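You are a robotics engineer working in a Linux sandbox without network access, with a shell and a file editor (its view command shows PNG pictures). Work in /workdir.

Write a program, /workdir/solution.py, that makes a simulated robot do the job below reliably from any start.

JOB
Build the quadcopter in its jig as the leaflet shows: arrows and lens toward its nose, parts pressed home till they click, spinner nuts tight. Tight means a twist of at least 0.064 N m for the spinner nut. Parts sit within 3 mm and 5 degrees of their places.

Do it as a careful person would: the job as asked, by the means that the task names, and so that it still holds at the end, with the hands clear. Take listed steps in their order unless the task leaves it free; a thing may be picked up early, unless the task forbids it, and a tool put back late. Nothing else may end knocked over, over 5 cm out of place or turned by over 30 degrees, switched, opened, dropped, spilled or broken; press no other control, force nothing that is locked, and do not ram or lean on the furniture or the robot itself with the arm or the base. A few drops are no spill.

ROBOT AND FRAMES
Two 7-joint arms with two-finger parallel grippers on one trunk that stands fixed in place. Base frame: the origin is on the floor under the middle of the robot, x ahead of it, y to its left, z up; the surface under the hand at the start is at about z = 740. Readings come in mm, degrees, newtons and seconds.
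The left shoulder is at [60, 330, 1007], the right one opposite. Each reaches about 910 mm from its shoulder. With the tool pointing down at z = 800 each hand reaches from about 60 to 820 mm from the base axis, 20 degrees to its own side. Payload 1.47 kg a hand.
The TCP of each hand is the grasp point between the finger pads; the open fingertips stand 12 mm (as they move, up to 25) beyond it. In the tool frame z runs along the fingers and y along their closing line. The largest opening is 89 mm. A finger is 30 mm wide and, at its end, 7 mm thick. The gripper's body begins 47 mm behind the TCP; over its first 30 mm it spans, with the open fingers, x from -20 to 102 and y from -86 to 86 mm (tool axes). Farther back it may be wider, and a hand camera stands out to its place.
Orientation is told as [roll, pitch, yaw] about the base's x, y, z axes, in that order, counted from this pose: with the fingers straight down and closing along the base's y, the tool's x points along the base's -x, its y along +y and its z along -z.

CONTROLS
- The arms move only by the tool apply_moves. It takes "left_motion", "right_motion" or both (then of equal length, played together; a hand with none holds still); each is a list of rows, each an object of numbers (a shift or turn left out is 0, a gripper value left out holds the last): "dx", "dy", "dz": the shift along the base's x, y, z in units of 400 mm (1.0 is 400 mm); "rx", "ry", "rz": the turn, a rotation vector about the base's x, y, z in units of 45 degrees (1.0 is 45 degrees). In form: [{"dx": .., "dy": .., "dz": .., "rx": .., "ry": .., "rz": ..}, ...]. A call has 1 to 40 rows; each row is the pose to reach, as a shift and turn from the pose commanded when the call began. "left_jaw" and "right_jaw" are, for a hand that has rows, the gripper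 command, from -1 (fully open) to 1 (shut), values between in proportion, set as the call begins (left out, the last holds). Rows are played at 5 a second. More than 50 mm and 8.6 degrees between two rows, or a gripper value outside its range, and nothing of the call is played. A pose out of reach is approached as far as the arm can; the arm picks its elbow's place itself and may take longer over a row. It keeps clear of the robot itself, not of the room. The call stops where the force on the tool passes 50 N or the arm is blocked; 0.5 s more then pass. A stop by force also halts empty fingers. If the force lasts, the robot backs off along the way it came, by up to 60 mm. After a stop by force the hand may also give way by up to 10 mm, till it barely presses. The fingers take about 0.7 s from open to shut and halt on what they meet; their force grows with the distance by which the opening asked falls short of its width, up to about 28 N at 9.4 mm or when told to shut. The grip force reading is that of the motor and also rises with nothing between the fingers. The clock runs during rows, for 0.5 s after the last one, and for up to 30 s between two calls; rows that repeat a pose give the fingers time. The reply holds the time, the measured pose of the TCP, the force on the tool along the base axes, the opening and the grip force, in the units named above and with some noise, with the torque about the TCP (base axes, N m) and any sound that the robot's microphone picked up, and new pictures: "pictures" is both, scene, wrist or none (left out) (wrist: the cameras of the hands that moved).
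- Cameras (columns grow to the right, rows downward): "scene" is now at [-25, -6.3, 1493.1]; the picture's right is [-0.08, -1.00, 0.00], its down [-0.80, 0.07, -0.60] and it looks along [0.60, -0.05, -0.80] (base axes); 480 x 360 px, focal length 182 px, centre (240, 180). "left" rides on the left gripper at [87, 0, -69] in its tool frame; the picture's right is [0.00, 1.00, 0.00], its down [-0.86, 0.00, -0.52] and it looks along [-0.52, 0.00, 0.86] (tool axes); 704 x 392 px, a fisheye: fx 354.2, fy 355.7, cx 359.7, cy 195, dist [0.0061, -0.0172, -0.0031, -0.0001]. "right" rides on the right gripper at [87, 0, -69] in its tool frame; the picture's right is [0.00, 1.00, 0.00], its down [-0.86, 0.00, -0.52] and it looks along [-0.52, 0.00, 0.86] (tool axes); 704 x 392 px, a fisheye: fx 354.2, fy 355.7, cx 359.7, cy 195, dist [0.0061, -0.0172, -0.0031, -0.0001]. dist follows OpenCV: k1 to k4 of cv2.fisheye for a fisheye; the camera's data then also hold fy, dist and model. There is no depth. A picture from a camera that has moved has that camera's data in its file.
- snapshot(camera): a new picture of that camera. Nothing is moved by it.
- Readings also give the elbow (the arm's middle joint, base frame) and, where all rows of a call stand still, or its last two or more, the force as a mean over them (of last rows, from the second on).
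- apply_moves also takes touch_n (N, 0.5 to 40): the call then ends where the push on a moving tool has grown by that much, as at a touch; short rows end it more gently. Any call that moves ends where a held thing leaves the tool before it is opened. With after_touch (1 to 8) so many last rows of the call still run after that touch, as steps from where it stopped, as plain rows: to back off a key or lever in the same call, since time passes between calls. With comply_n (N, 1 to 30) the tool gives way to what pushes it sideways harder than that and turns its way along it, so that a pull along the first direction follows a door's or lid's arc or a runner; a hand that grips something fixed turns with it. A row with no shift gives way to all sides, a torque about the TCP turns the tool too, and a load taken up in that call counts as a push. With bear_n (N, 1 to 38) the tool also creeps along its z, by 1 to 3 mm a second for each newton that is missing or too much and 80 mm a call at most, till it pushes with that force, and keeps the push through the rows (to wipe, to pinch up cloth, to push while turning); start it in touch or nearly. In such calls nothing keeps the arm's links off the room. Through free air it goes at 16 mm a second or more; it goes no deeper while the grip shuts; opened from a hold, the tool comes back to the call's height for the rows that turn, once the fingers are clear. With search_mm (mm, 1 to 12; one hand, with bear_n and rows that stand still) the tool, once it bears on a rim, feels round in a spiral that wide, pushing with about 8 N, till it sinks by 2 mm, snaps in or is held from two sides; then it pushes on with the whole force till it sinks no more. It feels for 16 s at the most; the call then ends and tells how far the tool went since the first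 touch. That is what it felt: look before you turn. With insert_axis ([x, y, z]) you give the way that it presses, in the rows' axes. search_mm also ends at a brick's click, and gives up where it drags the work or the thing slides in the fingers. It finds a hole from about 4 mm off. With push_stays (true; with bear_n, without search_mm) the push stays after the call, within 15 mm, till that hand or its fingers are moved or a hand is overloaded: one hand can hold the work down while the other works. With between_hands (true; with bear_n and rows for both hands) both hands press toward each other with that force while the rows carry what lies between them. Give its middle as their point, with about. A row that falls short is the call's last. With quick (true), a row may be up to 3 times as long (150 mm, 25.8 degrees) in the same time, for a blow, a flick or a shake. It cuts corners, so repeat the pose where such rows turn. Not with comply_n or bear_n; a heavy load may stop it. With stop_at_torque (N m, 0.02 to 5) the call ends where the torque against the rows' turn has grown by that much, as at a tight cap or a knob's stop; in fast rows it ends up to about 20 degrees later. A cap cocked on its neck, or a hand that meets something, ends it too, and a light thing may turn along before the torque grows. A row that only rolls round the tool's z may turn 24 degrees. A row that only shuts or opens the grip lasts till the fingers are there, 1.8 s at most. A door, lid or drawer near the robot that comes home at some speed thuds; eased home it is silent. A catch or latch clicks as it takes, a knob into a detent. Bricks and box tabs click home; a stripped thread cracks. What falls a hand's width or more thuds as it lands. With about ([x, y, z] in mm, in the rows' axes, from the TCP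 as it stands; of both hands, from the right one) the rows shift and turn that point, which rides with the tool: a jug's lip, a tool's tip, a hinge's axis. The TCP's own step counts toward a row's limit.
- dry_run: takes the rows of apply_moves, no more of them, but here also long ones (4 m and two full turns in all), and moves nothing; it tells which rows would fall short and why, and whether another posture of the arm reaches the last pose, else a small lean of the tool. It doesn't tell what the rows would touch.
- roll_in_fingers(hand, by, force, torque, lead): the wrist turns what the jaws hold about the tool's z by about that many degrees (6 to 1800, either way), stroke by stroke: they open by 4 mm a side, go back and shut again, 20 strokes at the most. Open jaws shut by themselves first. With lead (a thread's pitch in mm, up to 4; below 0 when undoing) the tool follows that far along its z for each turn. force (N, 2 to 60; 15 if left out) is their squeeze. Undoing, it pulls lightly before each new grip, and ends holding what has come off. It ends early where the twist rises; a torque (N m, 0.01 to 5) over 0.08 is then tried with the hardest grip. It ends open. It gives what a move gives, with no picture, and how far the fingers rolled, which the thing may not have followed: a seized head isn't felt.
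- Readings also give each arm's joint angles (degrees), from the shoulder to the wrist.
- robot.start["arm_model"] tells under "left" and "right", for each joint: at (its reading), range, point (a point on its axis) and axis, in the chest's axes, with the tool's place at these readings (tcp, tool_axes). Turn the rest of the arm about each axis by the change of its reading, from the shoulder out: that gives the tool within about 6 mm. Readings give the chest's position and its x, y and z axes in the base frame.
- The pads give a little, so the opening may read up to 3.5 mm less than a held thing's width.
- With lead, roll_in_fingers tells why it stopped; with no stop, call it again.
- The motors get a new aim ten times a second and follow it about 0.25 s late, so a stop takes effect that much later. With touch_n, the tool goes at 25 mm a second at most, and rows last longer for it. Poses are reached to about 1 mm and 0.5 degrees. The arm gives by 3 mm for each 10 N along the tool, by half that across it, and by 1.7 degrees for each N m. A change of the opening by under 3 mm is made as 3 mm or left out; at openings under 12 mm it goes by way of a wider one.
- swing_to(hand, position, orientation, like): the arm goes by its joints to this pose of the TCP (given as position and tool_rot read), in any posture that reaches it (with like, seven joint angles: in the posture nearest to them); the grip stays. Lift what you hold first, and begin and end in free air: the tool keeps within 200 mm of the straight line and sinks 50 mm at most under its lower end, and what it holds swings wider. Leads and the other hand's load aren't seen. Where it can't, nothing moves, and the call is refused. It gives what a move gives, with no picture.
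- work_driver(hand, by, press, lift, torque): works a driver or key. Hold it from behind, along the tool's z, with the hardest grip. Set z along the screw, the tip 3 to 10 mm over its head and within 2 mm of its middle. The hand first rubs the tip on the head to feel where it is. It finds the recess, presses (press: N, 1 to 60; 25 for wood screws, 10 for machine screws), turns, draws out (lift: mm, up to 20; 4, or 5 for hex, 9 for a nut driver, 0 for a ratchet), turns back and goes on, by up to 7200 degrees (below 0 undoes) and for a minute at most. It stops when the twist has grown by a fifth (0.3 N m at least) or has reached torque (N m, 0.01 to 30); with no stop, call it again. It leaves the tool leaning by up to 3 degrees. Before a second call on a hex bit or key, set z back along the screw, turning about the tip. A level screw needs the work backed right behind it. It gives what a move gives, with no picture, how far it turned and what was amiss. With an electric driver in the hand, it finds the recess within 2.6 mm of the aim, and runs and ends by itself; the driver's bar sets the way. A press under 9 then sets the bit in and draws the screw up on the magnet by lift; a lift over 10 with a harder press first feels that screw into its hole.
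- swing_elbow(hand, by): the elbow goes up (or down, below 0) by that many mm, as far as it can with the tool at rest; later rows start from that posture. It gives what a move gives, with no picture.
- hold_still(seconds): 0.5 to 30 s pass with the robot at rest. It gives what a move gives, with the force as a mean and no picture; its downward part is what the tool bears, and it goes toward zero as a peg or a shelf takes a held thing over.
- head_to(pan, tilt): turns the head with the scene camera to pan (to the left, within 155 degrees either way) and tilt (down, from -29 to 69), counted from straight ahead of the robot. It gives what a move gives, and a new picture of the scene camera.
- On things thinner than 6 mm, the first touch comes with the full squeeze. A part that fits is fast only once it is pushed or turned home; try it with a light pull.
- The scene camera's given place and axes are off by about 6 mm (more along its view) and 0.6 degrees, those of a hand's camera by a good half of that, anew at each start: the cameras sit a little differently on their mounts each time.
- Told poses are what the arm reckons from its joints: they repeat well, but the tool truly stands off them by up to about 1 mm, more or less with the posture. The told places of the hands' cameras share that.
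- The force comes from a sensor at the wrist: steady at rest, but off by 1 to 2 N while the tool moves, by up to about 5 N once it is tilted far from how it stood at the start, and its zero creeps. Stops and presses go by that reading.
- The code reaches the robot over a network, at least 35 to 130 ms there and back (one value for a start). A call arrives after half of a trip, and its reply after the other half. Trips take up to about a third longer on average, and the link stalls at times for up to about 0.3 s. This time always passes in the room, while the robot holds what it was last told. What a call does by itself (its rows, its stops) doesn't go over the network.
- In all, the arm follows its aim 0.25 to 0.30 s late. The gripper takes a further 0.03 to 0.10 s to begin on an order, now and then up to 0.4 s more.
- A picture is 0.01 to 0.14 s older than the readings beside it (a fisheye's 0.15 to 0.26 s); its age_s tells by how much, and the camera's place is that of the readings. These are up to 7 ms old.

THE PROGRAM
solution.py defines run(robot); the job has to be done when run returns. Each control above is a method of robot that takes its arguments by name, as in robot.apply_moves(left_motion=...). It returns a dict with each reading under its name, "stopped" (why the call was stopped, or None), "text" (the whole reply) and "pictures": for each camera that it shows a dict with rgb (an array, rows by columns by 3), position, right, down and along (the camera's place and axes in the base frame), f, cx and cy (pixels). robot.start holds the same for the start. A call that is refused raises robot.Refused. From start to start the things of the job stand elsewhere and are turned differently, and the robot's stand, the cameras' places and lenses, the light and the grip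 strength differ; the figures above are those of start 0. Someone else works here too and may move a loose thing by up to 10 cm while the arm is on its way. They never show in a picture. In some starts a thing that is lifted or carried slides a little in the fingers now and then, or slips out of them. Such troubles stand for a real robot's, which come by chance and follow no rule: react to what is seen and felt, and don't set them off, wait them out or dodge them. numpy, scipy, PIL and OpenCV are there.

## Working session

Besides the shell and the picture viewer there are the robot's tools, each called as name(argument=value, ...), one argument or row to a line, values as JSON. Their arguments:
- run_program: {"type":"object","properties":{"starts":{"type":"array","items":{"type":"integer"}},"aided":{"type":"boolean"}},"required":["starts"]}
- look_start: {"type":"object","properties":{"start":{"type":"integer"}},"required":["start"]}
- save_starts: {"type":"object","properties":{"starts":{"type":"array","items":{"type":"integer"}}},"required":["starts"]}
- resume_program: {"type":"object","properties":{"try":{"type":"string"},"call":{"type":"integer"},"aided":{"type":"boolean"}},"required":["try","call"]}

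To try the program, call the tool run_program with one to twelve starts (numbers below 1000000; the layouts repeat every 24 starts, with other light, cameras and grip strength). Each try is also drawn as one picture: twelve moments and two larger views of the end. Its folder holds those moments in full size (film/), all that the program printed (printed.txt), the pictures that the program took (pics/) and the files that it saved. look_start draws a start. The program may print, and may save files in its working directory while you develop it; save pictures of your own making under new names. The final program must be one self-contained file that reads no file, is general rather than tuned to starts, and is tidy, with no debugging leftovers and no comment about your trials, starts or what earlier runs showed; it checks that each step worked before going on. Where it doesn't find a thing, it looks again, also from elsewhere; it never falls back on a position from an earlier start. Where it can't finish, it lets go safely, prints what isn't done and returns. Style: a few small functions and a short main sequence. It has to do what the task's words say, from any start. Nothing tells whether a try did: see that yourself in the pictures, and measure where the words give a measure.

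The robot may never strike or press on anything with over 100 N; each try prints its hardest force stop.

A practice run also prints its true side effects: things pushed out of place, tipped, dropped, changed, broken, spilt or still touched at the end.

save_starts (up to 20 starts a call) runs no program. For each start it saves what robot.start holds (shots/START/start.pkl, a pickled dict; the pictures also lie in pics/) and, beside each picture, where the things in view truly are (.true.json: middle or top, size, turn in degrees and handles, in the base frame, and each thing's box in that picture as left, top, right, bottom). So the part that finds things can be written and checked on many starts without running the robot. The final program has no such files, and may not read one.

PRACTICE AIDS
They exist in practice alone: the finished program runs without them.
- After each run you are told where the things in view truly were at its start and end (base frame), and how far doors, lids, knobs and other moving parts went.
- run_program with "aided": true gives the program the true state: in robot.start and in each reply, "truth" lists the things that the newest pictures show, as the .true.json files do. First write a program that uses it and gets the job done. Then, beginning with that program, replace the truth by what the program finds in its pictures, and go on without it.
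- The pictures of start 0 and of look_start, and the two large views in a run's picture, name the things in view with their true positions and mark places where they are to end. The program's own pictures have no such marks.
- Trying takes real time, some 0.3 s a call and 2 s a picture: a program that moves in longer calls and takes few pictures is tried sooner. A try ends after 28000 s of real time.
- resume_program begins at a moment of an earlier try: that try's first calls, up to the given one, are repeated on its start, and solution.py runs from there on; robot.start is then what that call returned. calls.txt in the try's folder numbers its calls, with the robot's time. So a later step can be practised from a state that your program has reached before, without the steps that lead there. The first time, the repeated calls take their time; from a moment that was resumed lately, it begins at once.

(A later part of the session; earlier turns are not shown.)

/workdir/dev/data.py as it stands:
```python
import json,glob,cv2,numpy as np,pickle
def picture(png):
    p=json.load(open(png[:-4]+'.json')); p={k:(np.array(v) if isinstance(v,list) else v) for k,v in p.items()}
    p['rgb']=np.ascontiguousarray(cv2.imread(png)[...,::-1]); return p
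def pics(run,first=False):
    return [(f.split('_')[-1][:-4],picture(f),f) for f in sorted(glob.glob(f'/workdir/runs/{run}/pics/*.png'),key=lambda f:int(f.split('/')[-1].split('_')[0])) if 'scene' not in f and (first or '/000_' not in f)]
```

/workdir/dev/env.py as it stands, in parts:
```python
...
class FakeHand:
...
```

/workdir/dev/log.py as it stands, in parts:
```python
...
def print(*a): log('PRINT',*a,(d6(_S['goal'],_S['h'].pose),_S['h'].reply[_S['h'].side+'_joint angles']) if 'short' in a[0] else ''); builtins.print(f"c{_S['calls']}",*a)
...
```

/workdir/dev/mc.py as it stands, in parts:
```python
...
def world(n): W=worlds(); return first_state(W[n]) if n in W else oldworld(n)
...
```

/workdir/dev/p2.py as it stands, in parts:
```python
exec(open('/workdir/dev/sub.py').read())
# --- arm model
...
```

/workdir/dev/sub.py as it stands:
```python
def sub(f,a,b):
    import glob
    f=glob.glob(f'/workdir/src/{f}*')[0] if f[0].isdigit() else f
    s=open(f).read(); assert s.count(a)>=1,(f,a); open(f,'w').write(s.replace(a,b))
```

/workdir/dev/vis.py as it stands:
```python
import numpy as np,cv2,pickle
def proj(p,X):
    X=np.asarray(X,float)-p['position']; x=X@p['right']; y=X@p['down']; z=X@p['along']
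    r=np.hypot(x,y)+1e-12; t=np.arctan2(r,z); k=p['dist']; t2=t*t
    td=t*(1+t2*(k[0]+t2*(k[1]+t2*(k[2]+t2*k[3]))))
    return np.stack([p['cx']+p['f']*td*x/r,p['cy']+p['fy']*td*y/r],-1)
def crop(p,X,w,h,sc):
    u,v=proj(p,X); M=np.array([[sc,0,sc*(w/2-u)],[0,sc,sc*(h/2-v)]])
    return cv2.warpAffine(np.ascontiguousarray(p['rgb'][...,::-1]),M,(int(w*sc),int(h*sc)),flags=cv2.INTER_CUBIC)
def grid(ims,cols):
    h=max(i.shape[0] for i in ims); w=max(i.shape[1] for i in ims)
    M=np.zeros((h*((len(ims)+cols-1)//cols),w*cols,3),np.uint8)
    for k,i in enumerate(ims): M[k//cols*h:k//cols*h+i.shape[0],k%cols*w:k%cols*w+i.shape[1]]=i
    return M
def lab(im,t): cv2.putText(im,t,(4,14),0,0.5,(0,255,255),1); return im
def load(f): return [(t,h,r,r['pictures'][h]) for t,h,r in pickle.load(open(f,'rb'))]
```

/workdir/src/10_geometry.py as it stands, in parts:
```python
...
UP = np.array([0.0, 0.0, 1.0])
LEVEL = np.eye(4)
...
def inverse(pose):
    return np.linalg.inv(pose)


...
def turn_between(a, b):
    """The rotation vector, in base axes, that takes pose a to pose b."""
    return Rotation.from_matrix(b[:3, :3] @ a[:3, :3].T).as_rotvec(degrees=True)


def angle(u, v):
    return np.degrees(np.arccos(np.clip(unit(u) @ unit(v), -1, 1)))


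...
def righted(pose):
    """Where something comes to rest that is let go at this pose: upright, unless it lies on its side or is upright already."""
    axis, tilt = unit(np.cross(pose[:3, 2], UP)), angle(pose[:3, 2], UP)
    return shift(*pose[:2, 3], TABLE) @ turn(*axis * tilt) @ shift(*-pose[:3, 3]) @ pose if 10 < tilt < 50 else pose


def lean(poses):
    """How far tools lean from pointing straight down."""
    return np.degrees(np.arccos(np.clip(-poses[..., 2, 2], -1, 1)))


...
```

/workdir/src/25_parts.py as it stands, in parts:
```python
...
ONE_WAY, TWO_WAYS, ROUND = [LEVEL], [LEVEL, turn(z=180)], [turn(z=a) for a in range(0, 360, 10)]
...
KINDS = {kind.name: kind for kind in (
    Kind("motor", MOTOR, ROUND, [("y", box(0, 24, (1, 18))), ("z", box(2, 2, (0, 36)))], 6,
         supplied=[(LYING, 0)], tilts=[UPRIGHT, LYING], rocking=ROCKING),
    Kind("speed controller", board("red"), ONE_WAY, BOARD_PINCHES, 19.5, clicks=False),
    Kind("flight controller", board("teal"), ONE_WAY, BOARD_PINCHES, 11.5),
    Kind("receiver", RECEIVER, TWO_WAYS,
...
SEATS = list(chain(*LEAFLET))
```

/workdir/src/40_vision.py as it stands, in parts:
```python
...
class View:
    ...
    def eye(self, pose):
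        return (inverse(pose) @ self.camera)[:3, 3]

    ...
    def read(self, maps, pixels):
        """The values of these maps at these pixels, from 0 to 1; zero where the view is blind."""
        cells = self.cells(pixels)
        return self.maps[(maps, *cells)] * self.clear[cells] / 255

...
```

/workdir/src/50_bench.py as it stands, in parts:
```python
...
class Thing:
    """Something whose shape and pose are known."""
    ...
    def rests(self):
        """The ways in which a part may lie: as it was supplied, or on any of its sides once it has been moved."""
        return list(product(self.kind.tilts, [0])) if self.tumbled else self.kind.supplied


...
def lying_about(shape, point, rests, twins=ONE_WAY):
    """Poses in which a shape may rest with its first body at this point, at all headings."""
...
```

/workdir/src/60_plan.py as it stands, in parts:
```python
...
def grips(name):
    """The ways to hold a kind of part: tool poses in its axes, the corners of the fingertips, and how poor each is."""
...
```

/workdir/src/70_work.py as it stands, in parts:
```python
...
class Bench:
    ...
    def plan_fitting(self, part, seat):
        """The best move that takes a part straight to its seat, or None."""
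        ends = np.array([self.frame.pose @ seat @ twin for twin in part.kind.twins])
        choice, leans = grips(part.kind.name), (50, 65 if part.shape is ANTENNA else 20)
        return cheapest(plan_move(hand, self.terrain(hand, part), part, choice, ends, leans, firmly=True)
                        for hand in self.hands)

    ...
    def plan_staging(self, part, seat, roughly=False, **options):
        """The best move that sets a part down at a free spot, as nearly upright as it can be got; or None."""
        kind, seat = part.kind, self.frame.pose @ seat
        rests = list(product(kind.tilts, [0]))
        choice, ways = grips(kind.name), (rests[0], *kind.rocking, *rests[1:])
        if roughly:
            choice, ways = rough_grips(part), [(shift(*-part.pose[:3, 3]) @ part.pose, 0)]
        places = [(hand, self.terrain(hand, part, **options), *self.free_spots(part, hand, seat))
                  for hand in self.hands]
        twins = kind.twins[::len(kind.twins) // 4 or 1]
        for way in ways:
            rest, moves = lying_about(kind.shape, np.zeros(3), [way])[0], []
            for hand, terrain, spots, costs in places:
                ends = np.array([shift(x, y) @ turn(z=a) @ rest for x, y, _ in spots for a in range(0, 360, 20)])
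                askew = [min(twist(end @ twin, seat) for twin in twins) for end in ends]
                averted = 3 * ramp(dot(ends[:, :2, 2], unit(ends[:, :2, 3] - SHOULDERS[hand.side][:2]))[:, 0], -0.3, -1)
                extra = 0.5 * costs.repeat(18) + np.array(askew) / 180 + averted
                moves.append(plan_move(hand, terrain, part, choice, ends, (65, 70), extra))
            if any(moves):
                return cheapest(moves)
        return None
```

View /tmp/a.png

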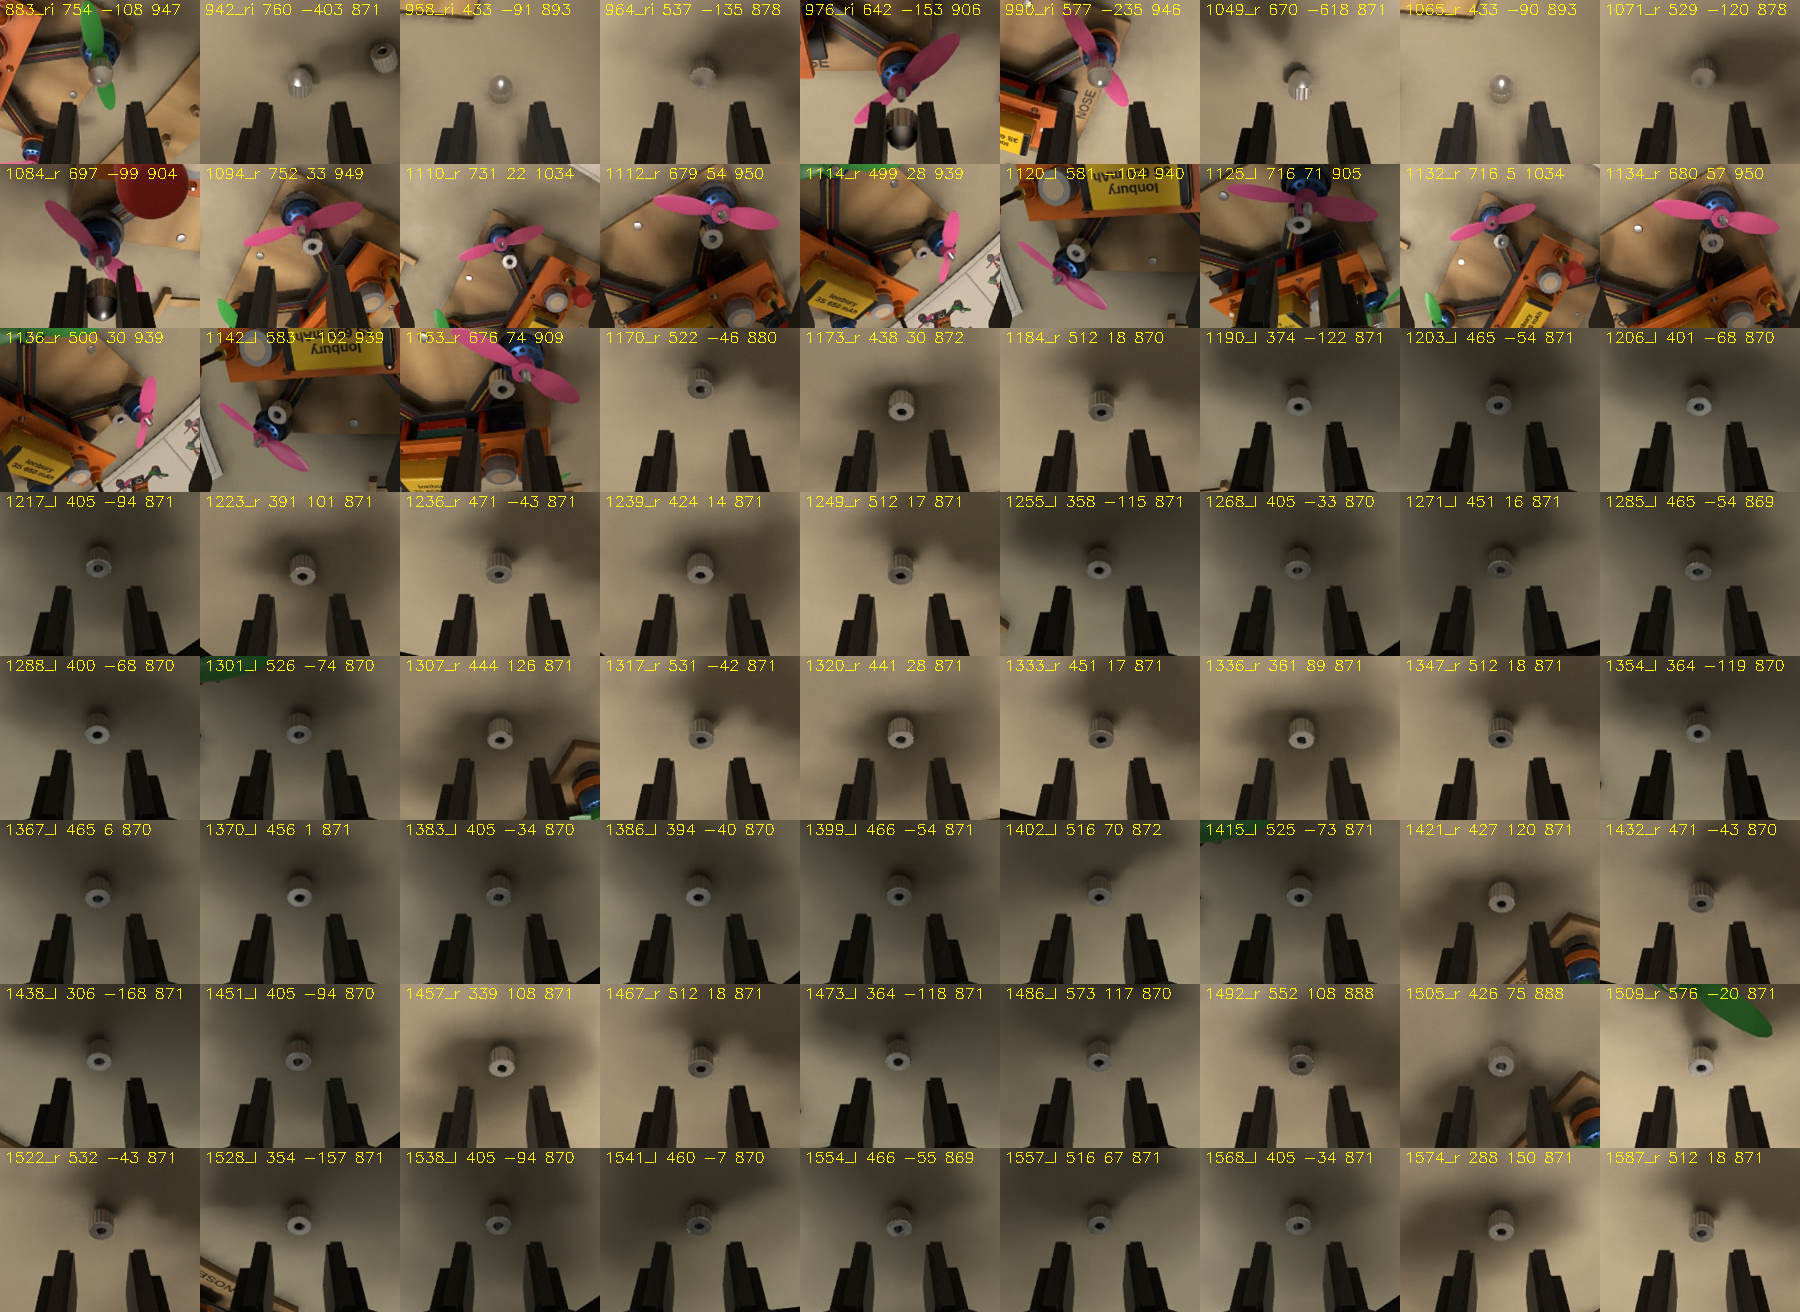

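```bash
cd /workdir; cat src/25_parts.py; sed -n 95,232p src/60_plan.py
```

```text
# ---------------------------------------------------------------- the kit

# Hue, its tolerance and the least saturation, in a picture that is balanced on the table's colour.
HUES = {"red": (3, 9, 0.22), "orange": (22, 8, 0.25), "yellow": (47, 12, 0.14), "green": (130, 20, 0.12),
        "teal": (187, 14, 0.1), "blue": (221, 14, 0.14), "purple": (258, 16, 0.1), "pink": (318, 24, 0.1),
        "wood": (30, 22, 0.05)}
COLOURS = [*HUES, "black", "grey", "white", "silver", "chrome", "ribbed", "bold", "glint", "dim", "streak", "any"]
QUARTERS = list(product((1, -1), (1, -1)))


def arrow(x, z, size=1.0):
    head = np.array([(x + size * a, size * b, c) for a, b in ((13, 0), (4.5, 7), (4.5, -7)) for c in film(z)])
    return ("white", head), ("white", box((x - 3.5 * size, x + 4.5 * size), 5.6 * size, film(z)))


def board(colour):
    holes = [("black", rod(2.1, *film(z), x=15.25 * i, y=15.25 * j, sides=10)) for i, j in QUARTERS for z in (0, 8)]
    return Shape((colour, box(39.7, 39.7, (0, 8))), *arrow(0.4, 8), *holes)


def propeller(colour, pitch):
    oval = lathe(*[(np.sin(a), np.cos(a)) for a in np.linspace(0.2, np.pi - 0.2, 9)], sides=8)[:, ::-1] * (21, 6.8, 0.9)
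    blades = [(colour, carry(turn(z=side) @ shift(24.2, 0, 4) @ turn(x=pitch), oval)) for side in (0, 180)]
    return Shape((colour, rod(6.5, 0, 8)), *[(None, rod(2.8, *film(z), sides=10)) for z in (0, 8)], *blades)


def frame_bodies():
    yield "grey", box(127, 50, (23, 28))
    for x, size, colour in ((50, (24, 24), "orange"), (-50, (27, 23), "grey")):
        yield colour, box((x - size[0] / 2, x + size[0] / 2), size[1], (27.5, 33))
        yield None, box((x - size[0] / 2 + 2, x + size[0] / 2 - 2), size[1] - 4, film(33))
    for i, j in QUARTERS:
        yield "grey", carry(shift(20 * i, 18 * j) @ turn(z=heading((46 * i, 56 * j))), box((0, 62), 13, (23, 27.8)))
        yield "orange" if i > 0 else "grey", rod(15.7, 23, 34, x=66 * i, y=74 * j)
        yield None, rod(12.3, *film(34), x=66 * i, y=74 * j)
        yield "red", rod(3.5, 27.5, 53.5, x=32 * i, y=20 * j, sides=12)
        yield None, rod(2, 53, 61, x=32 * i, y=20 * j, sides=6)
        yield None, rod(1.6, 27.5, 50.5, x=15.25 * i, y=15.25 * j, sides=6)


FRAME = Shape(*frame_bodies(), pitch=2.5)
JIG = Shape((None, box(176, 192, (0, 10))), pitch=3)
RACK = Shape(("wood", box(260, 80, (0, 6))), (None, rod(8.5, 5, 17, x=-109, y=-20, sides=12)),
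             *[(None, rod(r, 5, z, x=x, sides=8)) for x in (109, 59, 9, -41) for r, z in ((5.6, 16), (3, 21))],
             pitch=2.5)
STAND = Shape((None, box(70, 13, (0, 3.5))), *[(None, box((x - 4.5, x + 4.5), 43, (0, 10))) for x in (-34, 36)],
              pitch=2.5)
MOTOR = Shape(("blue", rod(11.9, 7.5, 18.1)), ("black", rod(11.7, 0, 6.7)), (None, rod(11.2, 6, 20)),
              ("silver", rod(2.3, 19.5, 36, sides=12)))
RECEIVER = Shape(("purple", box(21.6, 17.5, (0, 17.8))), ("white", box(4.5, 9, film(17.8))))
CAMERA = Shape(("white", box(18.8, 18.8, (0, 20.8))), ("black", carry(shift(z=12.5) @ turn(y=90), rod(6, 9, 17.5))))
DECK = Shape(("orange", box(134, 50, (0, 5))), *arrow(56, 5, 0.75),
             *[("black", rod(2.6, *film(z), x=12 + 32 * i, y=20 * j, sides=10)) for i, j in QUARTERS for z in (0, 5)],
             (None, box((-13, 50), 33, (4.5, 9.3))), (None, rod(13.7, 4.5, 9.4, x=-30, sides=12)),
             (None, rod(7, 4.5, 11, x=-55.5, sides=12)), pitch=2.5)
ANTENNA = Shape(("red", lathe((2.8, 40), (8, 44), (8, 56), (6, 58))), ("black", rod(2, 15.5, 41, sides=12)),
                ("yellow", rod(4.9, 0, 15.8)))
PUCK = Shape(("grey", rod(11, 0, 15.7)), ("wood", rod(7.2, *film(15.7))))
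BATTERY = Shape(("yellow", box(57.5, 27.6, (0, 21.6))),
                *[("black", box(x, 27.2, film(21.6))) for x in ((-28.5, -23.4), (23.4, 28.5))], pitch=2)
NUT = Shape(("ribbed", rod(7.8, 0, 11.5)), ("black", rod(2.5, *film(0), sides=10)),
            ("chrome", lathe(*[(7 * np.cos(a), 11.3 + 7.7 * np.sin(a)) for a in np.linspace(0, 1.35, 5)], sides=16)),
            pitch=1.2)
# For each zone on and round a nut, how much each look there speaks for it.
NUT_LOOKS = {"rim": dict(edge=1, lengthwise=-0.37), "seam": dict(edge=1, lengthwise=-0.5),
             "near": dict(chrome=-0.7, lengthwise=-0.3), "far": dict(streak=-0.55, bold=-0.27),
             "ribs": dict(lengthwise=0.75), "lit ribs": dict(chrome=0.3, dim=-0.45, bold=-0.3),
             "dome": dict(streak=-0.35), "lit dome": dict(chrome=0.55, glint=0.2, dim=-0.35, bold=-0.3),
             "base": dict(any=0.2, dim=-0.3), "hole": dict(any=-0.8, dim=0.7, streak=1.1),
             "underside": dict(dim=0.3, streak=-0.45)}

UPRIGHT, LYING, ON_SIDE, OVER = LEVEL, turn(y=90), turn(x=90), turn(y=180)
ONE_WAY, TWO_WAYS, ROUND = [LEVEL], [LEVEL, turn(z=180)], [turn(z=a) for a in range(0, 360, 10)]

# A kind of part.
#   shape: its bodies; the first is the one to look for
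#   twins: the turns that leave it the same
#   pinches: the ways to grip it, each as the closing axis and the box between the pads
#   entry: how far above its seat it meets the seat's rim or pins
#   clicks: whether a catch holds it in its seat
#   supplied: the ways in which it may be laid out, each as a tilt and the height of what it lies on
#   tilts: those in which it rests on the table, the most upright first
#   rocking: tilts and heights from which it falls upright
Kind = namedtuple("Kind", "name shape twins pinches entry clicks supplied tilts rocking",
                  defaults=(True, [(UPRIGHT, 0)], [UPRIGHT, LYING, ON_SIDE, OVER], []))
BOARD_PINCHES = [("y", box(30, 39.7, (1, 7))), ("x", box(39.7, 30, (1, 7)))]
PROPELLER_PINCHES = [("y", box(0, 13, (1, 7))), ("z", box(9, 12, (0, 8))),
                     ("y", box((22, 26), 13, (2.3, 5.7))), ("z", box((26, 30), 8, (2, 6)))]
ON_RACK = [(UPRIGHT, 6), (UPRIGHT, 16), (ON_SIDE, 6), (UPRIGHT, 0)]
ROCKING = [(turn(y=a), 0) for a in (14, -14, 22, -22)]
TOPPLING = [(turn(x=a), 0.5) for a in (47, -47)]
ON_END = [(turn(y=a), 0.5) for a in (62, -62, 70, -70)]
KINDS = {kind.name: kind for kind in (
    Kind("motor", MOTOR, ROUND, [("y", box(0, 24, (1, 18))), ("z", box(2, 2, (0, 36)))], 6,
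         supplied=[(LYING, 0)], tilts=[UPRIGHT, LYING], rocking=ROCKING),
    Kind("speed controller", board("red"), ONE_WAY, BOARD_PINCHES, 19.5, clicks=False),
    Kind("flight controller", board("teal"), ONE_WAY, BOARD_PINCHES, 11.5),
    Kind("receiver", RECEIVER, TWO_WAYS,
         [("y", box(18, 17.5, (2, 16))), ("x", box(21.6, 14, (2, 16))), ("z", box(18, 14, (0, 17.8)))], 5),
    Kind("camera", CAMERA, ONE_WAY,
         [("y", box(16, 18.8, (2, 19))), ("z", box(16, 16, (0, 20.8))), ("x", box((-9.4, 17.5), 6, (9.5, 15.5)))], 5,
         tilts=[UPRIGHT, turn(y=-90), ON_SIDE, turn(x=-90), OVER]),
    Kind("deck", DECK, ONE_WAY, [("y", box(30, 50, (0.5, 4.5)))], 7.5,
         supplied=[(UPRIGHT, 10), (UPRIGHT, 0)], tilts=[UPRIGHT, OVER], rocking=ON_END),
    Kind("antenna", ANTENNA, ROUND,
         [("y", box(0, 16, (44, 56))), ("z", box(4, 4, (0, 58))), ("y", box(0, 9.8, (1, 15)))], 6,
         supplied=[(turn(y=86), 0)], tilts=[turn(y=86)]),
    Kind("puck", PUCK, ROUND, [("y", box(0, 22, (2, 14))), ("z", box(14, 14, (0, 15.7)))], 4.4,
         tilts=[UPRIGHT, LYING, OVER], rocking=ROCKING),
    Kind("battery", BATTERY, TWO_WAYS,
         [("y", box(40, 27.6, (2, 20))), ("x", box(57.5, 22, (2, 20))), ("z", box(40, 22, (0, 21.6)))], 4.3,
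         tilts=[UPRIGHT, ON_SIDE, OVER]),
    *[Kind(f"{colour} propeller", propeller(colour, pitch), TWO_WAYS, PROPELLER_PINCHES, 16, clicks=False,
           supplied=ON_RACK, tilts=[UPRIGHT, turn(x=6 * pitch)], rocking=TOPPLING)
      for colour, pitch in (("pink", -15), ("green", 15))],
    Kind("nut", NUT, ROUND, [("y", box(0, 15.6, (1, 11))), ("z", box(2, 2, (0, 19)))], 4.5, clicks=False,
         supplied=[(LYING, 0)], tilts=[UPRIGHT, LYING, OVER], rocking=ROCKING),
)}

# The steps of the leaflet: for each, its parts with their seats in the frame's axes, whose x points to the nose.
# The seat of a nut is the place where its thread takes.
ARM_ENDS = [(66 * i, 74 * j) for i, j in QUARTERS]
LEAFLET = [
    [("motor", shift(x, y, 28)) for x, y in ARM_ENDS],
    [("speed controller", shift(0, 0, 31))],
    [("flight controller", shift(0, 0, 39))],
    [("receiver", shift(-50, 0, 28))],
    [("camera", shift(50, 0, 28))],
    [("deck", shift(-12, 0, 53.5))],
    [("puck", shift(-42, 0, 58.5))],
    [("antenna", shift(-67.5, 0, 58.5))],
    [("battery", shift(6, 0, 58.5))],
    [("pink propeller" if x * y > 0 else "green propeller", shift(x, y, 48) @ turn(z=heading((x, y)) + 90))
     for x, y in ARM_ENDS],
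    [("nut", shift(x, y, 59.5)) for x, y in ARM_ENDS],
]
SEATS = list(chain(*LEAFLET))
            for across, depth in product((0, -5, 5, -8, 8, -11, 11), (-3, -2, 0, 1, 2, 3, 4, 5, 7, 9)):
                within = np.clip(np.minimum(15 - abs(x - across), depth - z), 0, 4) / 4
                if within.max() > 0.7 and (share := within.mean()) > 0.05 and (firm or within.min() > 0.24):
                    cost = 0.3 * rank + 2 * (1 - share) ** 2 + (0.12 / share) ** 2 + (across / 14) ** 2
                    rows.append(grip_at(toward @ shift(across, 0, depth), width, cost, firm))
    return Grips(*map(np.array, zip(*rows)))


def rough_grips(part):
    """More ways to hold a part just as it lies: askew to its faces, so that it turns as the fingers shut."""
    rows, points, kind = [], part.points, part.kind
    middles = {tuple(carry(twin, corners.mean(0)).round()) for _, corners in kind.pinches for twin in kind.twins}
    for middle, yaw, tilt, across in product(middles, range(0, 360, 10), range(-60, 61, 10), (0, -6, 6, -11, 11)):
        tips = shift(*carry(part.pose, middle)) @ turn(z=yaw) @ turn(y=tilt) @ DOWN @ shift(across)
        depth = min(7, (carry(tips, box(30.6, 0, 0))[:, 2].min() - points[:, 2].min() - 0.7) / -tips[2, 2])
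        x, y, z = carry(inverse(tips), points).T
        between = y[(abs(x) < 16.5) & (z < depth + 3)]
        if depth > 1.5 and np.ptp(between) < FULL_OPENING - USUAL_PLAY - 2:
            tips = inverse(part.pose) @ tips @ shift(0, (between.min() + between.max()) / 2, depth)
            width = 2 * np.ceil(np.ptp(between) / 2)
            rows.append(grip_at(tips, width, width / 8 + 3 / depth + (across / 14) ** 2, False))
    return Grips(*map(np.array, zip(*rows)))


def leaning_costs(pose, choice, most):
    """For each of the grips on a part at this pose, the cost of its lean; infinite if too steep or too low."""
    leans, lowest = lean(pose @ choice.tools), carry(pose, choice.tips)[..., 2].min(1)
    return np.where((lowest > TABLE + 0.45) & (leans < most + 1), (leans / most) ** 2, np.inf)


Move = namedtuple("Move", "cost hand start grip width firm end")


def plan_move(hand, terrain, part, choice, ends, most_leans, extra=0.0, firmly=False):
    """The best way for a hand to take a part to one of these poses, which all have the same tilt; or None."""
    tools, widths, _, costs, firm = choice
    starts = np.array([part.pose @ twin for twin in part.kind.twins])
    costs = costs + np.where(firm >= firmly, leaning_costs(ends[0], choice, most_leans[1]), np.inf)
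    costs = costs + [leaning_costs(start, choice, most_leans[0]) for start in starts]
    which, grip = np.nonzero(np.isfinite(costs))
    costs = costs[which, grip] + terrain.strain(starts[which] @ tools[grip])
    failed = [move.start @ move.grip @ swap for move in part.attempts for swap in TWO_WAYS if move.hand is hand]
    costs += 0.3 * sum(alike(starts[which] @ tools[grip], tool) for tool in failed) ** 2
    order = np.argsort(costs)[:np.isfinite(costs).sum()]
    tried, moves = set(), []
    for batch in np.array_split(order, len(order) // 250 + 1):
        for width, firmness in set(zip(widths[grip[batch]], firm[grip[batch]])):
            some = batch[(widths[grip[batch]] == width) & (firm[grip[batch]] == firmness)]
            costs[some] += terrain.cost(starts[which[some]] @ tools[grip[some]], width, firmness)
        for k in batch[np.argsort(costs[batch])]:
            if np.isfinite(costs[k]) and grip[k] not in tried and len(moves) < 12:
                tried.add(grip[k])
                there = terrain.cost(ends @ tools[grip[k]], widths[grip[k]]) + extra
                if np.isfinite(there.min()):
                    moves.append(Move(costs[k] + there.min(), hand, starts[which[k]], tools[grip[k]], widths[grip[k]],
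                                      firm[grip[k]], ends[there.argmin()]))
        if moves or len(tried) > 400:
            break
    return cheapest(moves)


def cheapest(moves):
    return min(filter(None, moves), key=lambda move: move.cost, default=None)


def plan_push(hand, terrain, part, way):
    """The best pose from which the shut fingers sweep a part this way, from behind or on top, as (cost, pose)."""
    own = Terrain(hand.side, 0, [carry(part.pose, solid.corners) for solid in part.shape.solids], NOTHING, 0)
    (fingers, body), ahead, top = gripper_points(0, 0), unit(way), part.points[:, 2].max()
    rear = (part.middle - part.points) @ ahead
    spots = [(part.middle - back * ahead + side * np.cross(UP, ahead)) * (1, 1, 0) + top * UP
             for back in (0, *rear.max() + np.array([0, 6, 11, 19])) for side in (0, 9, -9)]
    turns = [turn(z=aside) @ facing(hand.side, part.middle, tilt, roll) @ shift(z=-fingertips(0))
             for aside, tilt, roll in product(range(-90, 91, 30), (0, 15, 30, 45), range(-90, 90, 30))
             if tilt or not aside]
    poses = np.array([shift(*spot - carry(pose, fingertips(0) * UP)) @ pose for pose in turns for spot in spots])
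    swept = lambda ground, heights, points: np.min([ground.headroom(heights, shift(*way * share) @ poses, points)
                                                    for share in (0, 0.25, 0.5, 0.75, 1)], 0)
    touch = own.headroom(own.narrow, poses, fingers)
    free = np.minimum(swept(terrain, terrain.narrow, fingers) - 1, swept(terrain, terrain.wide, body) - 5)
    poses[:, 2, 3] -= np.minimum(touch, free)
    bite = -swept(own, own.narrow, fingers)
    costs = np.where((bite > 3) | (touch < free) & (poses[:, 2, 3] < top + 32), 4 / (1 + np.clip(bite, 0, 7)), np.inf)
    costs += terrain.strain(poses) + terrain.strain(shift(*way) @ poses) + (lean(poses) / 60) ** 2
    costs += np.tile([0, 0.4, 0.4], len(poses) // 3)
    return costs.min(), poses[costs.argmin()]


def backed_off(terrain, pose, points):
    """The nearest pose above or behind this one where the arm is at ease and well clear of everything."""
    ways = [unit(UP - back * pose[:3, 2]) for back in (0, 1, 9)]
    poses = np.array([shift(*far * way) @ pose for far in range(0, 220, 12) for way in ways])
    room = terrain.headroom(terrain.wide, poses, points)
    return poses[np.argmax(np.minimum(room, 24) - 100 * np.isinf(terrain.strain(poses)))]


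def plan_route(hand, terrain, goal, load):
    """A way to the goal that is clear of everything: where to back off to, and the joint angles to pass from there."""
    side, points = hand.side, np.vstack([*gripper_points(10 * np.ceil(hand.opening / 10), 0), load])
    ends = np.array([backed_off(terrain, pose, points) for pose in (hand.aim, goal)])
    (a, b), enough = joint_angles(side, ends)[0], min(16, terrain.headroom(terrain.wide, ends, points).min() - 3)
    routes = []
    for arch in ARCHES:
        corners = [a, *[a + (b - a) * share + arch for share in (0.1, 0.9) if arch.any()], b]
        legs = [np.linspace(p, q, int(abs((q - p) / SWING).max()) + 2)[1:] for p, q in pairwise(corners)]
        stops = np.vstack([a, *legs])
        passed = np.vstack([np.linspace(p, q, 12) for p, q in pairwise(stops)])
        room = terrain.headroom(terrain.wide, np.array([tool_pose(side, angles) for angles in passed]), points)
        routes.append((min(room.min(), 17 + max(terrain.elbow_room, outreach(a)) - outreach(passed).max()), stops[1:]))
        if routes[-1][0] > enough:
            break
    room, stops = ranked(routes)[0]
    if room < min(5, enough) or np.isinf(terrain.strain(ends[1])):
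        raise NoWay(f"no clear way was found for the {side} hand")
    return ends[0], stops


def follow(hand, goal, start, stops):
    """Takes a route. Its long run goes by the joints, which keeps the elbow up."""
    if distance(hand.aim, start) > 1:
        hand.move(start)
    for angles in stops:
        hand.swing(tool_pose(hand.side, angles), angles)
    if distance(hand.aim, goal) > 0.3 or twist(hand.aim, goal) > 0.2:
        hand.move(goal)


def viewpoints(hand, point, ranges=(215, 250), rolls=(0, 35, -35, 70, -70, 110, -110)):
    """Tool poses from which the hand's camera looks straight at a point, the better ones first."""
    tilts = 20, 31, 10, 42, 55, -5, 66
    poses = [(facing(hand.side, point, tilt, roll), span) for span, roll, tilt in product(ranges, rolls, tilts)]
    return np.array([shift(*point - carry(pose @ hand.lens, span * UP)) @ pose for pose, span in poses])


def stances(hand, point, depth):
    """Nearly upright tool poses whose axis runs through a point this far beyond the TCP."""
    return np.array([facing(hand.side, point, tilt, roll) @ shift(z=-depth)
                     for tilt, roll in product((0, 2, 4, 6, 9, 12), range(-150, 151, 15))])
```

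```bash
cd /workdir; cat > /tmp/t7.py <<'E'
exec(open('/workdir/dev/env.py').read())
F=sorted(glob.glob('runs/057_start245/pics/*.png'),key=lambda f:int(os.path.basename(f).split('_')[0]))
for f in F[-72:-30]:
    m=json.load(open(f[:-4]+'.json')); C=np.eye(4); C[:3,0],C[:3,1],C[:3,2],C[:3,3]=m['right'],m['down'],m['along'],m['position']
    T=C@inverse(FakeHand('left').lens); print(os.path.basename(f),T[:3,3].round(),'lean',lean(T).round(),'along',np.round(m['along'],2))
E
python /tmp/t7.py; sed -n 60,100p src/60_plan.py
```

```text
883_right.png [ 680. -153.  878.] lean 0.0 along [-0.44 -0.27 -0.86]
942_right.png [ 684. -464.  818.] lean 10.0 along [-0.51 -0.41 -0.75]
958_right.png [ 438. -118.  786.] lean 66.0 along [ 0.1  -0.56 -0.82]
964_right.png [ 453. -174.  817.] lean 5.0 along [-0.53 -0.25 -0.81]
976_right.png [ 550. -153.  845.] lean 5.0 along [-0.59  0.   -0.81]
990_right.png [ 547. -153.  878.] lean 0.0 along [-0.18  0.49 -0.86]
1049_right.png [ 708. -528.  818.] lean 10.0 along [ 0.25  0.61 -0.76]
1065_right.png [ 438. -118.  786.] lean 66.0 along [ 0.1  -0.56 -0.82]
1071_right.png [ 453. -173.  817.] lean 5.0 along [-0.49 -0.34 -0.81]
1084_right.png [680.  -8. 843.] lean 5.0 along [-0.11  0.58 -0.81]
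1094_right.png [677.  -6. 878.] lean 2.0 along [-0.43 -0.23 -0.87]
1110_right.png [680.  -5. 940.] lean 20.0 along [-0.17 -0.09 -0.98]
1112_right.png [650. -16. 870.] lean 10.0 along [-0.1  -0.38 -0.92]
1114_right.png [582. -21. 884.] lean 20.0 along [ 0.63 -0.23 -0.74]
1120_left.png [619. -32. 865.] lean 20.0 along [ 0.36  0.35 -0.87]
1125_left.png [669. -16. 855.] lean 12.0 along [-0.32 -0.6  -0.73]
1132_right.png [664. -22. 940.] lean 20.0 along [-0.17 -0.09 -0.98]
1134_right.png [651. -14. 870.] lean 10.0 along [-0.1  -0.39 -0.92]
1136_right.png [583. -19. 884.] lean 20.0 along [ 0.63 -0.22 -0.74]
1142_left.png [621. -30. 865.] lean 20.0 along [ 0.36  0.35 -0.86]
1153_right.png [664. -22. 855.] lean 9.0 along [-0.08 -0.64 -0.76]
1170_right.png [431. -79. 827.] lean 10.0 along [-0.62 -0.23 -0.75]
1173_right.png [430. -67. 819.] lean 10.0 along [-0.05 -0.66 -0.75]
1184_right.png [421. -16. 817.] lean 10.0 along [-0.62 -0.23 -0.75]
1190_left.png [407. -31. 818.] lean 10.0 along [ 0.22  0.62 -0.75]
1203_left.png [417.  30. 818.] lean 10.0 along [-0.33  0.57 -0.75]
1206_left.png [410.  28. 817.] lean 10.0 along [ 0.06  0.65 -0.75]
1217_left.png [356.  -9. 818.] lean 10.0 along [-0.33  0.57 -0.75]
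1223_right.png [354.  11. 818.] lean 10.0 along [-0.25 -0.61 -0.75]
1236_right.png [380. -77. 818.] lean 10.0 along [-0.62 -0.23 -0.75]
1239_right.png [375. -70. 819.] lean 10.0 along [-0.33 -0.57 -0.75]
1249_right.png [421. -16. 818.] lean 10.0 along [-0.62 -0.22 -0.76]
1255_left.png [405. -30. 818.] lean 10.0 along [ 0.32  0.57 -0.76]
1268_left.png [356.  51. 817.] lean 10.0 along [-0.33  0.57 -0.75]
1271_left.png [362.  56. 818.] lean 10.0 along [-0.6   0.28 -0.75]
1285_left.png [416.  30. 817.] lean 10.0 along [-0.33  0.57 -0.75]
1288_left.png [410.  28. 818.] lean 10.0 along [ 0.06  0.65 -0.75]
1301_left.png [477.  10. 817.] lean 10.0 along [-0.33  0.57 -0.75]
1307_right.png [467.  31. 818.] lean 10.0 along [ 0.16 -0.64 -0.75]
1317_right.png [440. -76. 818.] lean 10.0 along [-0.62 -0.23 -0.75]
1320_right.png [430. -68. 819.] lean 10.0 along [-0.07 -0.65 -0.75]
1333_right.png [360. -16. 818.] lean 10.0 along [-0.62 -0.22 -0.75]
        costs = self.strain(poses) + 0.3 * on_the_way
        tight, body = gripper_points(width + LEAST_PLAY, firm * (width + 3))
        fingers, _ = gripper_points(width + USUAL_PLAY, firm * (width + 3))
        for heights, points, least, price in ((self.wide, body, 6, np.inf), (self.narrow, tight, 0.45, np.inf),
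                                              (self.narrow, fingers, 0.45, 0.5), (self.wide, fingers, 0.45, 0.4)):
            open_still = np.flatnonzero(np.isfinite(costs))
            costs[open_still[self.headroom(heights, poses[open_still], points) < least]] += price
        return costs

    def opening(self, pose, width):
        """How wide to open the fingers at this pose, round something this wide."""
        fingers = gripper_points(width + USUAL_PLAY, width + 3)[0]
        return width + (USUAL_PLAY if self.headroom(self.narrow, pose[None], fingers)[0] > 0 else LEAST_PLAY)


Grips = namedtuple("Grips", "tools widths tips costs firm")


def grip_at(tips, width, cost, firm):
    """One row of a table of grips, from the pose of the point between the fingertips."""
    return tips @ shift(z=-fingertips(width)), width, carry(tips, box(30.6, width + LEAST_PLAY + 14, 0)), cost, firm


@cache
def grips(name):
    """The ways to hold a kind of part: tool poses in its axes, the corners of the fingertips, and how poor each is."""
    kind, rows = KINDS[name], []
    tilts = sorted({*range(-180, 180, 10), *range(-25, 26, 10)})
    for rank, (axis, corners) in enumerate(kind.pinches):
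        width, middle = np.ptp(corners[:, "xyz".index(axis)]), corners.mean(0)
        face, firm = lattice(zip(corners.min(0), corners.max(0)), 4), abs(middle[0]) < 10
        closing = {"y": LEVEL, "x": turn(z=90), "z": turn(x=90)}[axis]
        for tilt, side in product(tilts, ONE_WAY if kind.twins is ROUND else TWO_WAYS):
            toward = shift(*middle) @ closing @ side @ turn(y=tilt) @ DOWN
            x, _, z = carry(inverse(toward), face).T
            for across, depth in product((0, -5, 5, -8, 8, -11, 11), (-3, -2, 0, 1, 2, 3, 4, 5, 7, 9)):
                within = np.clip(np.minimum(15 - abs(x - across), depth - z), 0, 4) / 4
                if within.max() > 0.7 and (share := within.mean()) > 0.05 and (firm or within.min() > 0.24):
                    cost = 0.3 * rank + 2 * (1 - share) ** 2 + (0.12 / share) ** 2 + (across / 14) ** 2
                    rows.append(grip_at(toward @ shift(across, 0, depth), width, cost, firm))
    return Grips(*map(np.array, zip(*rows)))
```

```bash
cd /workdir; cat > /tmp/t8.py <<'E'
exec(open('/workdir/dev/mc.py').read().split("if __name__")[0])
b=world(5)
def desc(m): return None if not m else f'{m.hand.side} lean {lean(m.start@m.grip):.0f}>{lean(m.end@m.grip):.0f} w{m.width:.0f} cost{m.cost:.1f} tilt{angle(m.end[:3,2],UP):.0f}'
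b.parts=[]
for name,kind in KINDS.items():
    seat=next(s for n,s in SEATS if n==name)
    for tilt in kind.tilts:
        p=Thing(kind.shape,lying_about(kind.shape,np.array([430,-20,0.]),[(tilt,0)])[0],kind); b.parts=[p]; out=[]
        for k in range(5):
            if b.plan_fitting(p,seat): out.append('FIT'); break
            m=b.plan_staging(p,seat); out.append(desc(m))
            if not m: break
            p.pose=righted(m.end); p.stays.append(p.middle)
        print(name,turn_between(LEVEL,tilt),out,flush=True)
E
time python /tmp/t8.py; grep -n "def righted" -A8 src/*.py
```

```text
motor [0. 0. 0.] ['FIT']
motor [ 0. 90.  0.] ['left lean 40>36 w24 cost3.4 tilt14', 'FIT']
speed controller [0. 0. 0.] ['FIT']
speed controller [ 0. 90.  0.] ['left lean 30>60 w40 cost6.8 tilt0', 'FIT']
speed controller [90.  0.  0.] ['right lean 40>50 w40 cost5.9 tilt0', 'FIT']
speed controller [  0. 180.   0.] ['right lean 30>60 w40 cost6.1 tilt90', 'right lean 50>40 w40 cost9.0 tilt0', 'FIT']
flight controller [0. 0. 0.] ['FIT']
flight controller [ 0. 90.  0.] ['left lean 30>60 w40 cost6.8 tilt0', 'FIT']
flight controller [90.  0.  0.] ['right lean 40>50 w40 cost5.9 tilt0', 'FIT']
flight controller [  0. 180.   0.] ['right lean 30>60 w40 cost6.1 tilt90', 'right lean 50>40 w40 cost9.0 tilt0', 'FIT']
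receiver [0. 0. 0.] ['FIT']
receiver [ 0. 90.  0.] ['right lean 10>10 w18 cost0.9 tilt90', 'left lean 10>10 w18 cost1.0 tilt90', 'left lean 30>60 w18 cost3.9 tilt0', 'FIT']
receiver [90.  0.  0.] ['left lean 30>60 w22 cost4.1 tilt0', 'FIT']
receiver [  0. 180.   0.] ['left lean 40>50 w18 cost4.1 tilt90', 'right lean 30>60 w18 cost3.8 tilt0', 'FIT']
camera [0. 0. 0.] ['FIT']
camera [ -0. -90.  -0.] ['left lean 40>50 w19 cost3.6 tilt0', 'FIT']
camera [90.  0.  0.] ['right lean 10>10 w21 cost1.5 tilt90', 'right lean 30>60 w21 cost4.4 tilt90', 'left lean 40>50 w19 cost3.5 tilt0', 'FIT']
camera [-90.  -0.  -0.] ['left lean 65>25 w27 cost5.2 tilt0', 'FIT']
camera [  0. 180.   0.] ['left lean 50>40 w19 cost4.5 tilt90', 'right lean 30>60 w19 cost3.8 tilt0', 'FIT']
deck [0. 0. 0.] ['FIT']
deck [  0. 180.   0.] ['left lean 60>58 w50 cost5.5 tilt62', 'FIT']
antenna [ 0. 86.  0.] ['FIT']
puck [0. 0. 0.] ['FIT']
puck [ 0. 90.  0.] ['left lean 40>36 w22 cost4.0 tilt14', 'FIT']
puck [  0. 180.   0.] ['left lean 0>0 w22 cost1.4 tilt180', 'left lean 10>10 w22 cost1.7 tilt180', 'right lean 0>0 w22 cost1.8 tilt180', 'left lean 10>10 w22 cost1.9 tilt180', 'right lean 0>0 w22 cost2.0 tilt180']
battery [0. 0. 0.] ['FIT']
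battery [90.  0.  0.] ['right lean 40>50 w58 cost3.4 tilt0', 'FIT']
battery [  0. 180.   0.] ['left lean 30>60 w58 cost3.6 tilt90', 'left lean 40>50 w58 cost3.4 tilt0', 'FIT']
pink propeller [0. 0. 0.] ['FIT']
pink propeller [-90.  -0.  -0.] ['left lean 0>43 w8 cost3.9 tilt47', 'FIT']
green propeller [0. 0. 0.] ['FIT']
green propeller [90.  0.  0.] ['left lean 0>43 w8 cost4.0 tilt47', 'FIT']
nut [0. 0. 0.] ['FIT']
nut [ 0. 90.  0.] ['left lean 10>66 w16 cost3.6 tilt14', 'FIT']
nut [  0. 180.   0.] ['right lean 10>10 w16 cost1.2 tilt180', 'left lean 10>10 w16 cost1.3 tilt180', 'right lean 10>10 w16 cost1.5 tilt180', 'left lean 10>10 w16 cost1.7 tilt180', 'left lean 10>10 w16 cost1.8 tilt180']
src/10_geometry.py:83:def righted(pose):
src/10_geometry.py-84-    """Where something comes to rest that is let go at this pose: if it is tipped, it falls back upright."""
src/10_geometry.py-85-    axis, tilt = unit(np.cross(pose[:3, 2], UP)), angle(pose[:3, 2], UP)
src/10_geometry.py-86-    return shift(*pose[:2, 3], TABLE) @ turn(*axis * tilt) @ shift(*-pose[:3, 3]) @ pose if 10 < tilt < 72 else pose
src/10_geometry.py-87-
src/10_geometry.py-88-
src/10_geometry.py-89-def lean(poses):
src/10_geometry.py-90-    """How far tools lean from pointing straight down."""
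src/10_geometry.py-91-    return np.degrees(np.arccos(np.clip(-poses[..., 2, 2], -1, 1)))
real	0m53.730s
user	0m51.286s
sys	0m1.353s
```

```bash
cd /workdir; cat > /tmp/e3.py <<'E'
exec(open('/workdir/dev/sub.py').read())
sub('70','''        rests = list(product(kind.tilts, [0]))
        choice, ways = grips(kind.name), (rests[0], *kind.rocking, *rests[1:])
''','''        sides = TWO_WAYS if kind.twins is ROUND else ONE_WAY
        others = [(tilt @ side, 0) for tilt in kind.tilts[1:] for side in sides]
        choice, ways = grips(kind.name), ((kind.tilts[0], 0), *kind.rocking, *others)
''')
E
python /tmp/e3.py; sed -i "s/for name,kind in KINDS.items():/for name,kind in [(n,KINDS[n]) for n in ('puck','nut','motor','antenna')]:/" /tmp/t8.py; time python /tmp/t8.py
cat > /tmp/t9.py <<'E'
exec(open('/workdir/dev/env.py').read())
ims=[]
for n in ('964_right','976_right','990_right','1071_right','1084_right','1094_right'):
    im=cv2.imread(f'runs/057_start245/pics/{n}.png'); ims.append(lab(cv2.resize(im[170:340,270:450],None,fx=3,fy=3,interpolation=cv2.INTER_CUBIC),n))
cv2.imwrite('/tmp/a.png',grid(ims,3))
E
python /tmp/t9.py; sed -n 1025,1060p runs/057_start245/calls.txt | awk '{printf "%s:%s:%s ", $1,$2,$4} END{print ""}'; sed -n 920,960p runs/057_start245/calls.txt | awk '{printf "%s:%s:%s ", $1,$2,$4} END{print ""}'
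```

```text
puck [0. 0. 0.] ['FIT']
puck [ 0. 90.  0.] ['left lean 40>36 w22 cost4.0 tilt14', 'FIT']
puck [  0. 180.   0.] ['left lean 0>0 w22 cost1.4 tilt180', 'left lean 10>10 w22 cost1.7 tilt180', 'right lean 0>0 w22 cost1.8 tilt180', 'left lean 10>10 w22 cost1.9 tilt180', 'right lean 0>0 w22 cost2.0 tilt180']
nut [0. 0. 0.] ['FIT']
nut [ 0. 90.  0.] ['left lean 10>66 w16 cost3.6 tilt14', 'FIT']
nut [  0. 180.   0.] ['left lean 30>60 w16 cost3.9 tilt90', 'left lean 60>16 w16 cost4.2 tilt14', 'FIT']
motor [0. 0. 0.] ['FIT']
motor [ 0. 90.  0.] ['left lean 40>36 w24 cost3.4 tilt14', 'FIT']
antenna [ 0. 86.  0.] ['FIT']
1025:2008.9:swing_to 1026:2009.9:apply_moves 1027:2010.9:apply_moves 1028:2012.3:apply_moves 1029:2013.3:apply_moves 1030:2014.4:apply_moves 1031:2015.4:apply_moves 1032:2017.3:apply_moves 1033:2018.8:apply_moves 1034:2020.2:apply_moves 1035:2021.7:apply_moves 1036:2024.5:swing_to 1037:2025.5:apply_moves 1038:2027.3:apply_moves 1039:2028.4:apply_moves 1040:2029.4:apply_moves 1041:2030.4:apply_moves 1042:2031.8:apply_moves 1043:2032.8:apply_moves 1044:2033.9:apply_moves 1045:2034.9:apply_moves 1046:2036.8:apply_moves 1047:2039.9:apply_moves 1048:2041.3:apply_moves 1049:2042.9:apply_moves 1050:2045.0:swing_to 1051:2046.9:apply_moves 1052:2047.9:apply_moves 1053:2051.5:swing_to 1054:2052.6:apply_moves 1055:2054.8:swing_to 1056:2055.8:apply_moves 1057:2057.8:swing_to 1058:2059.6:swing_to 1059:2061.1:swing_to 1060:2062.6:swing_to 
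920:1805.6:apply_moves 921:1806.6:apply_moves 922:1808.0:apply_moves 923:1809.0:apply_moves 924:1810.1:apply_moves 925:1811.1:apply_moves 926:1812.5:apply_moves 927:1829.8:apply_moves 928:1832.0:apply_moves 929:1834.2:apply_moves 930:1835.7:apply_moves 931:1837.1:apply_moves 932:1838.5:apply_moves 933:1840.8:swing_to 934:1841.8:apply_moves 935:1843.6:apply_moves 936:1844.7:apply_moves 937:1845.7:apply_moves 938:1846.7:apply_moves 939:1848.2:apply_moves 940:1849.2:apply_moves 941:1850.2:apply_moves 942:1851.3:apply_moves 943:1853.1:apply_moves 944:1856.1:apply_moves 945:1858.1:apply_moves 946:1861.2:apply_moves 947:1863.2:apply_moves 948:1866.2:apply_moves 949:1868.2:apply_moves 950:1871.2:apply_moves 951:1873.4:apply_moves 952:1876.4:apply_moves 953:1878.5:apply_moves 954:1881.7:apply_moves 955:1883.9:apply_moves 956:1886.9:apply_moves 957:1889.0:apply_moves 958:1892.0:apply_moves 959:1894.0:apply_moves 960:1897.0:apply_moves 
real	0m19.189s
user	0m18.489s
sys	0m0.407s
```

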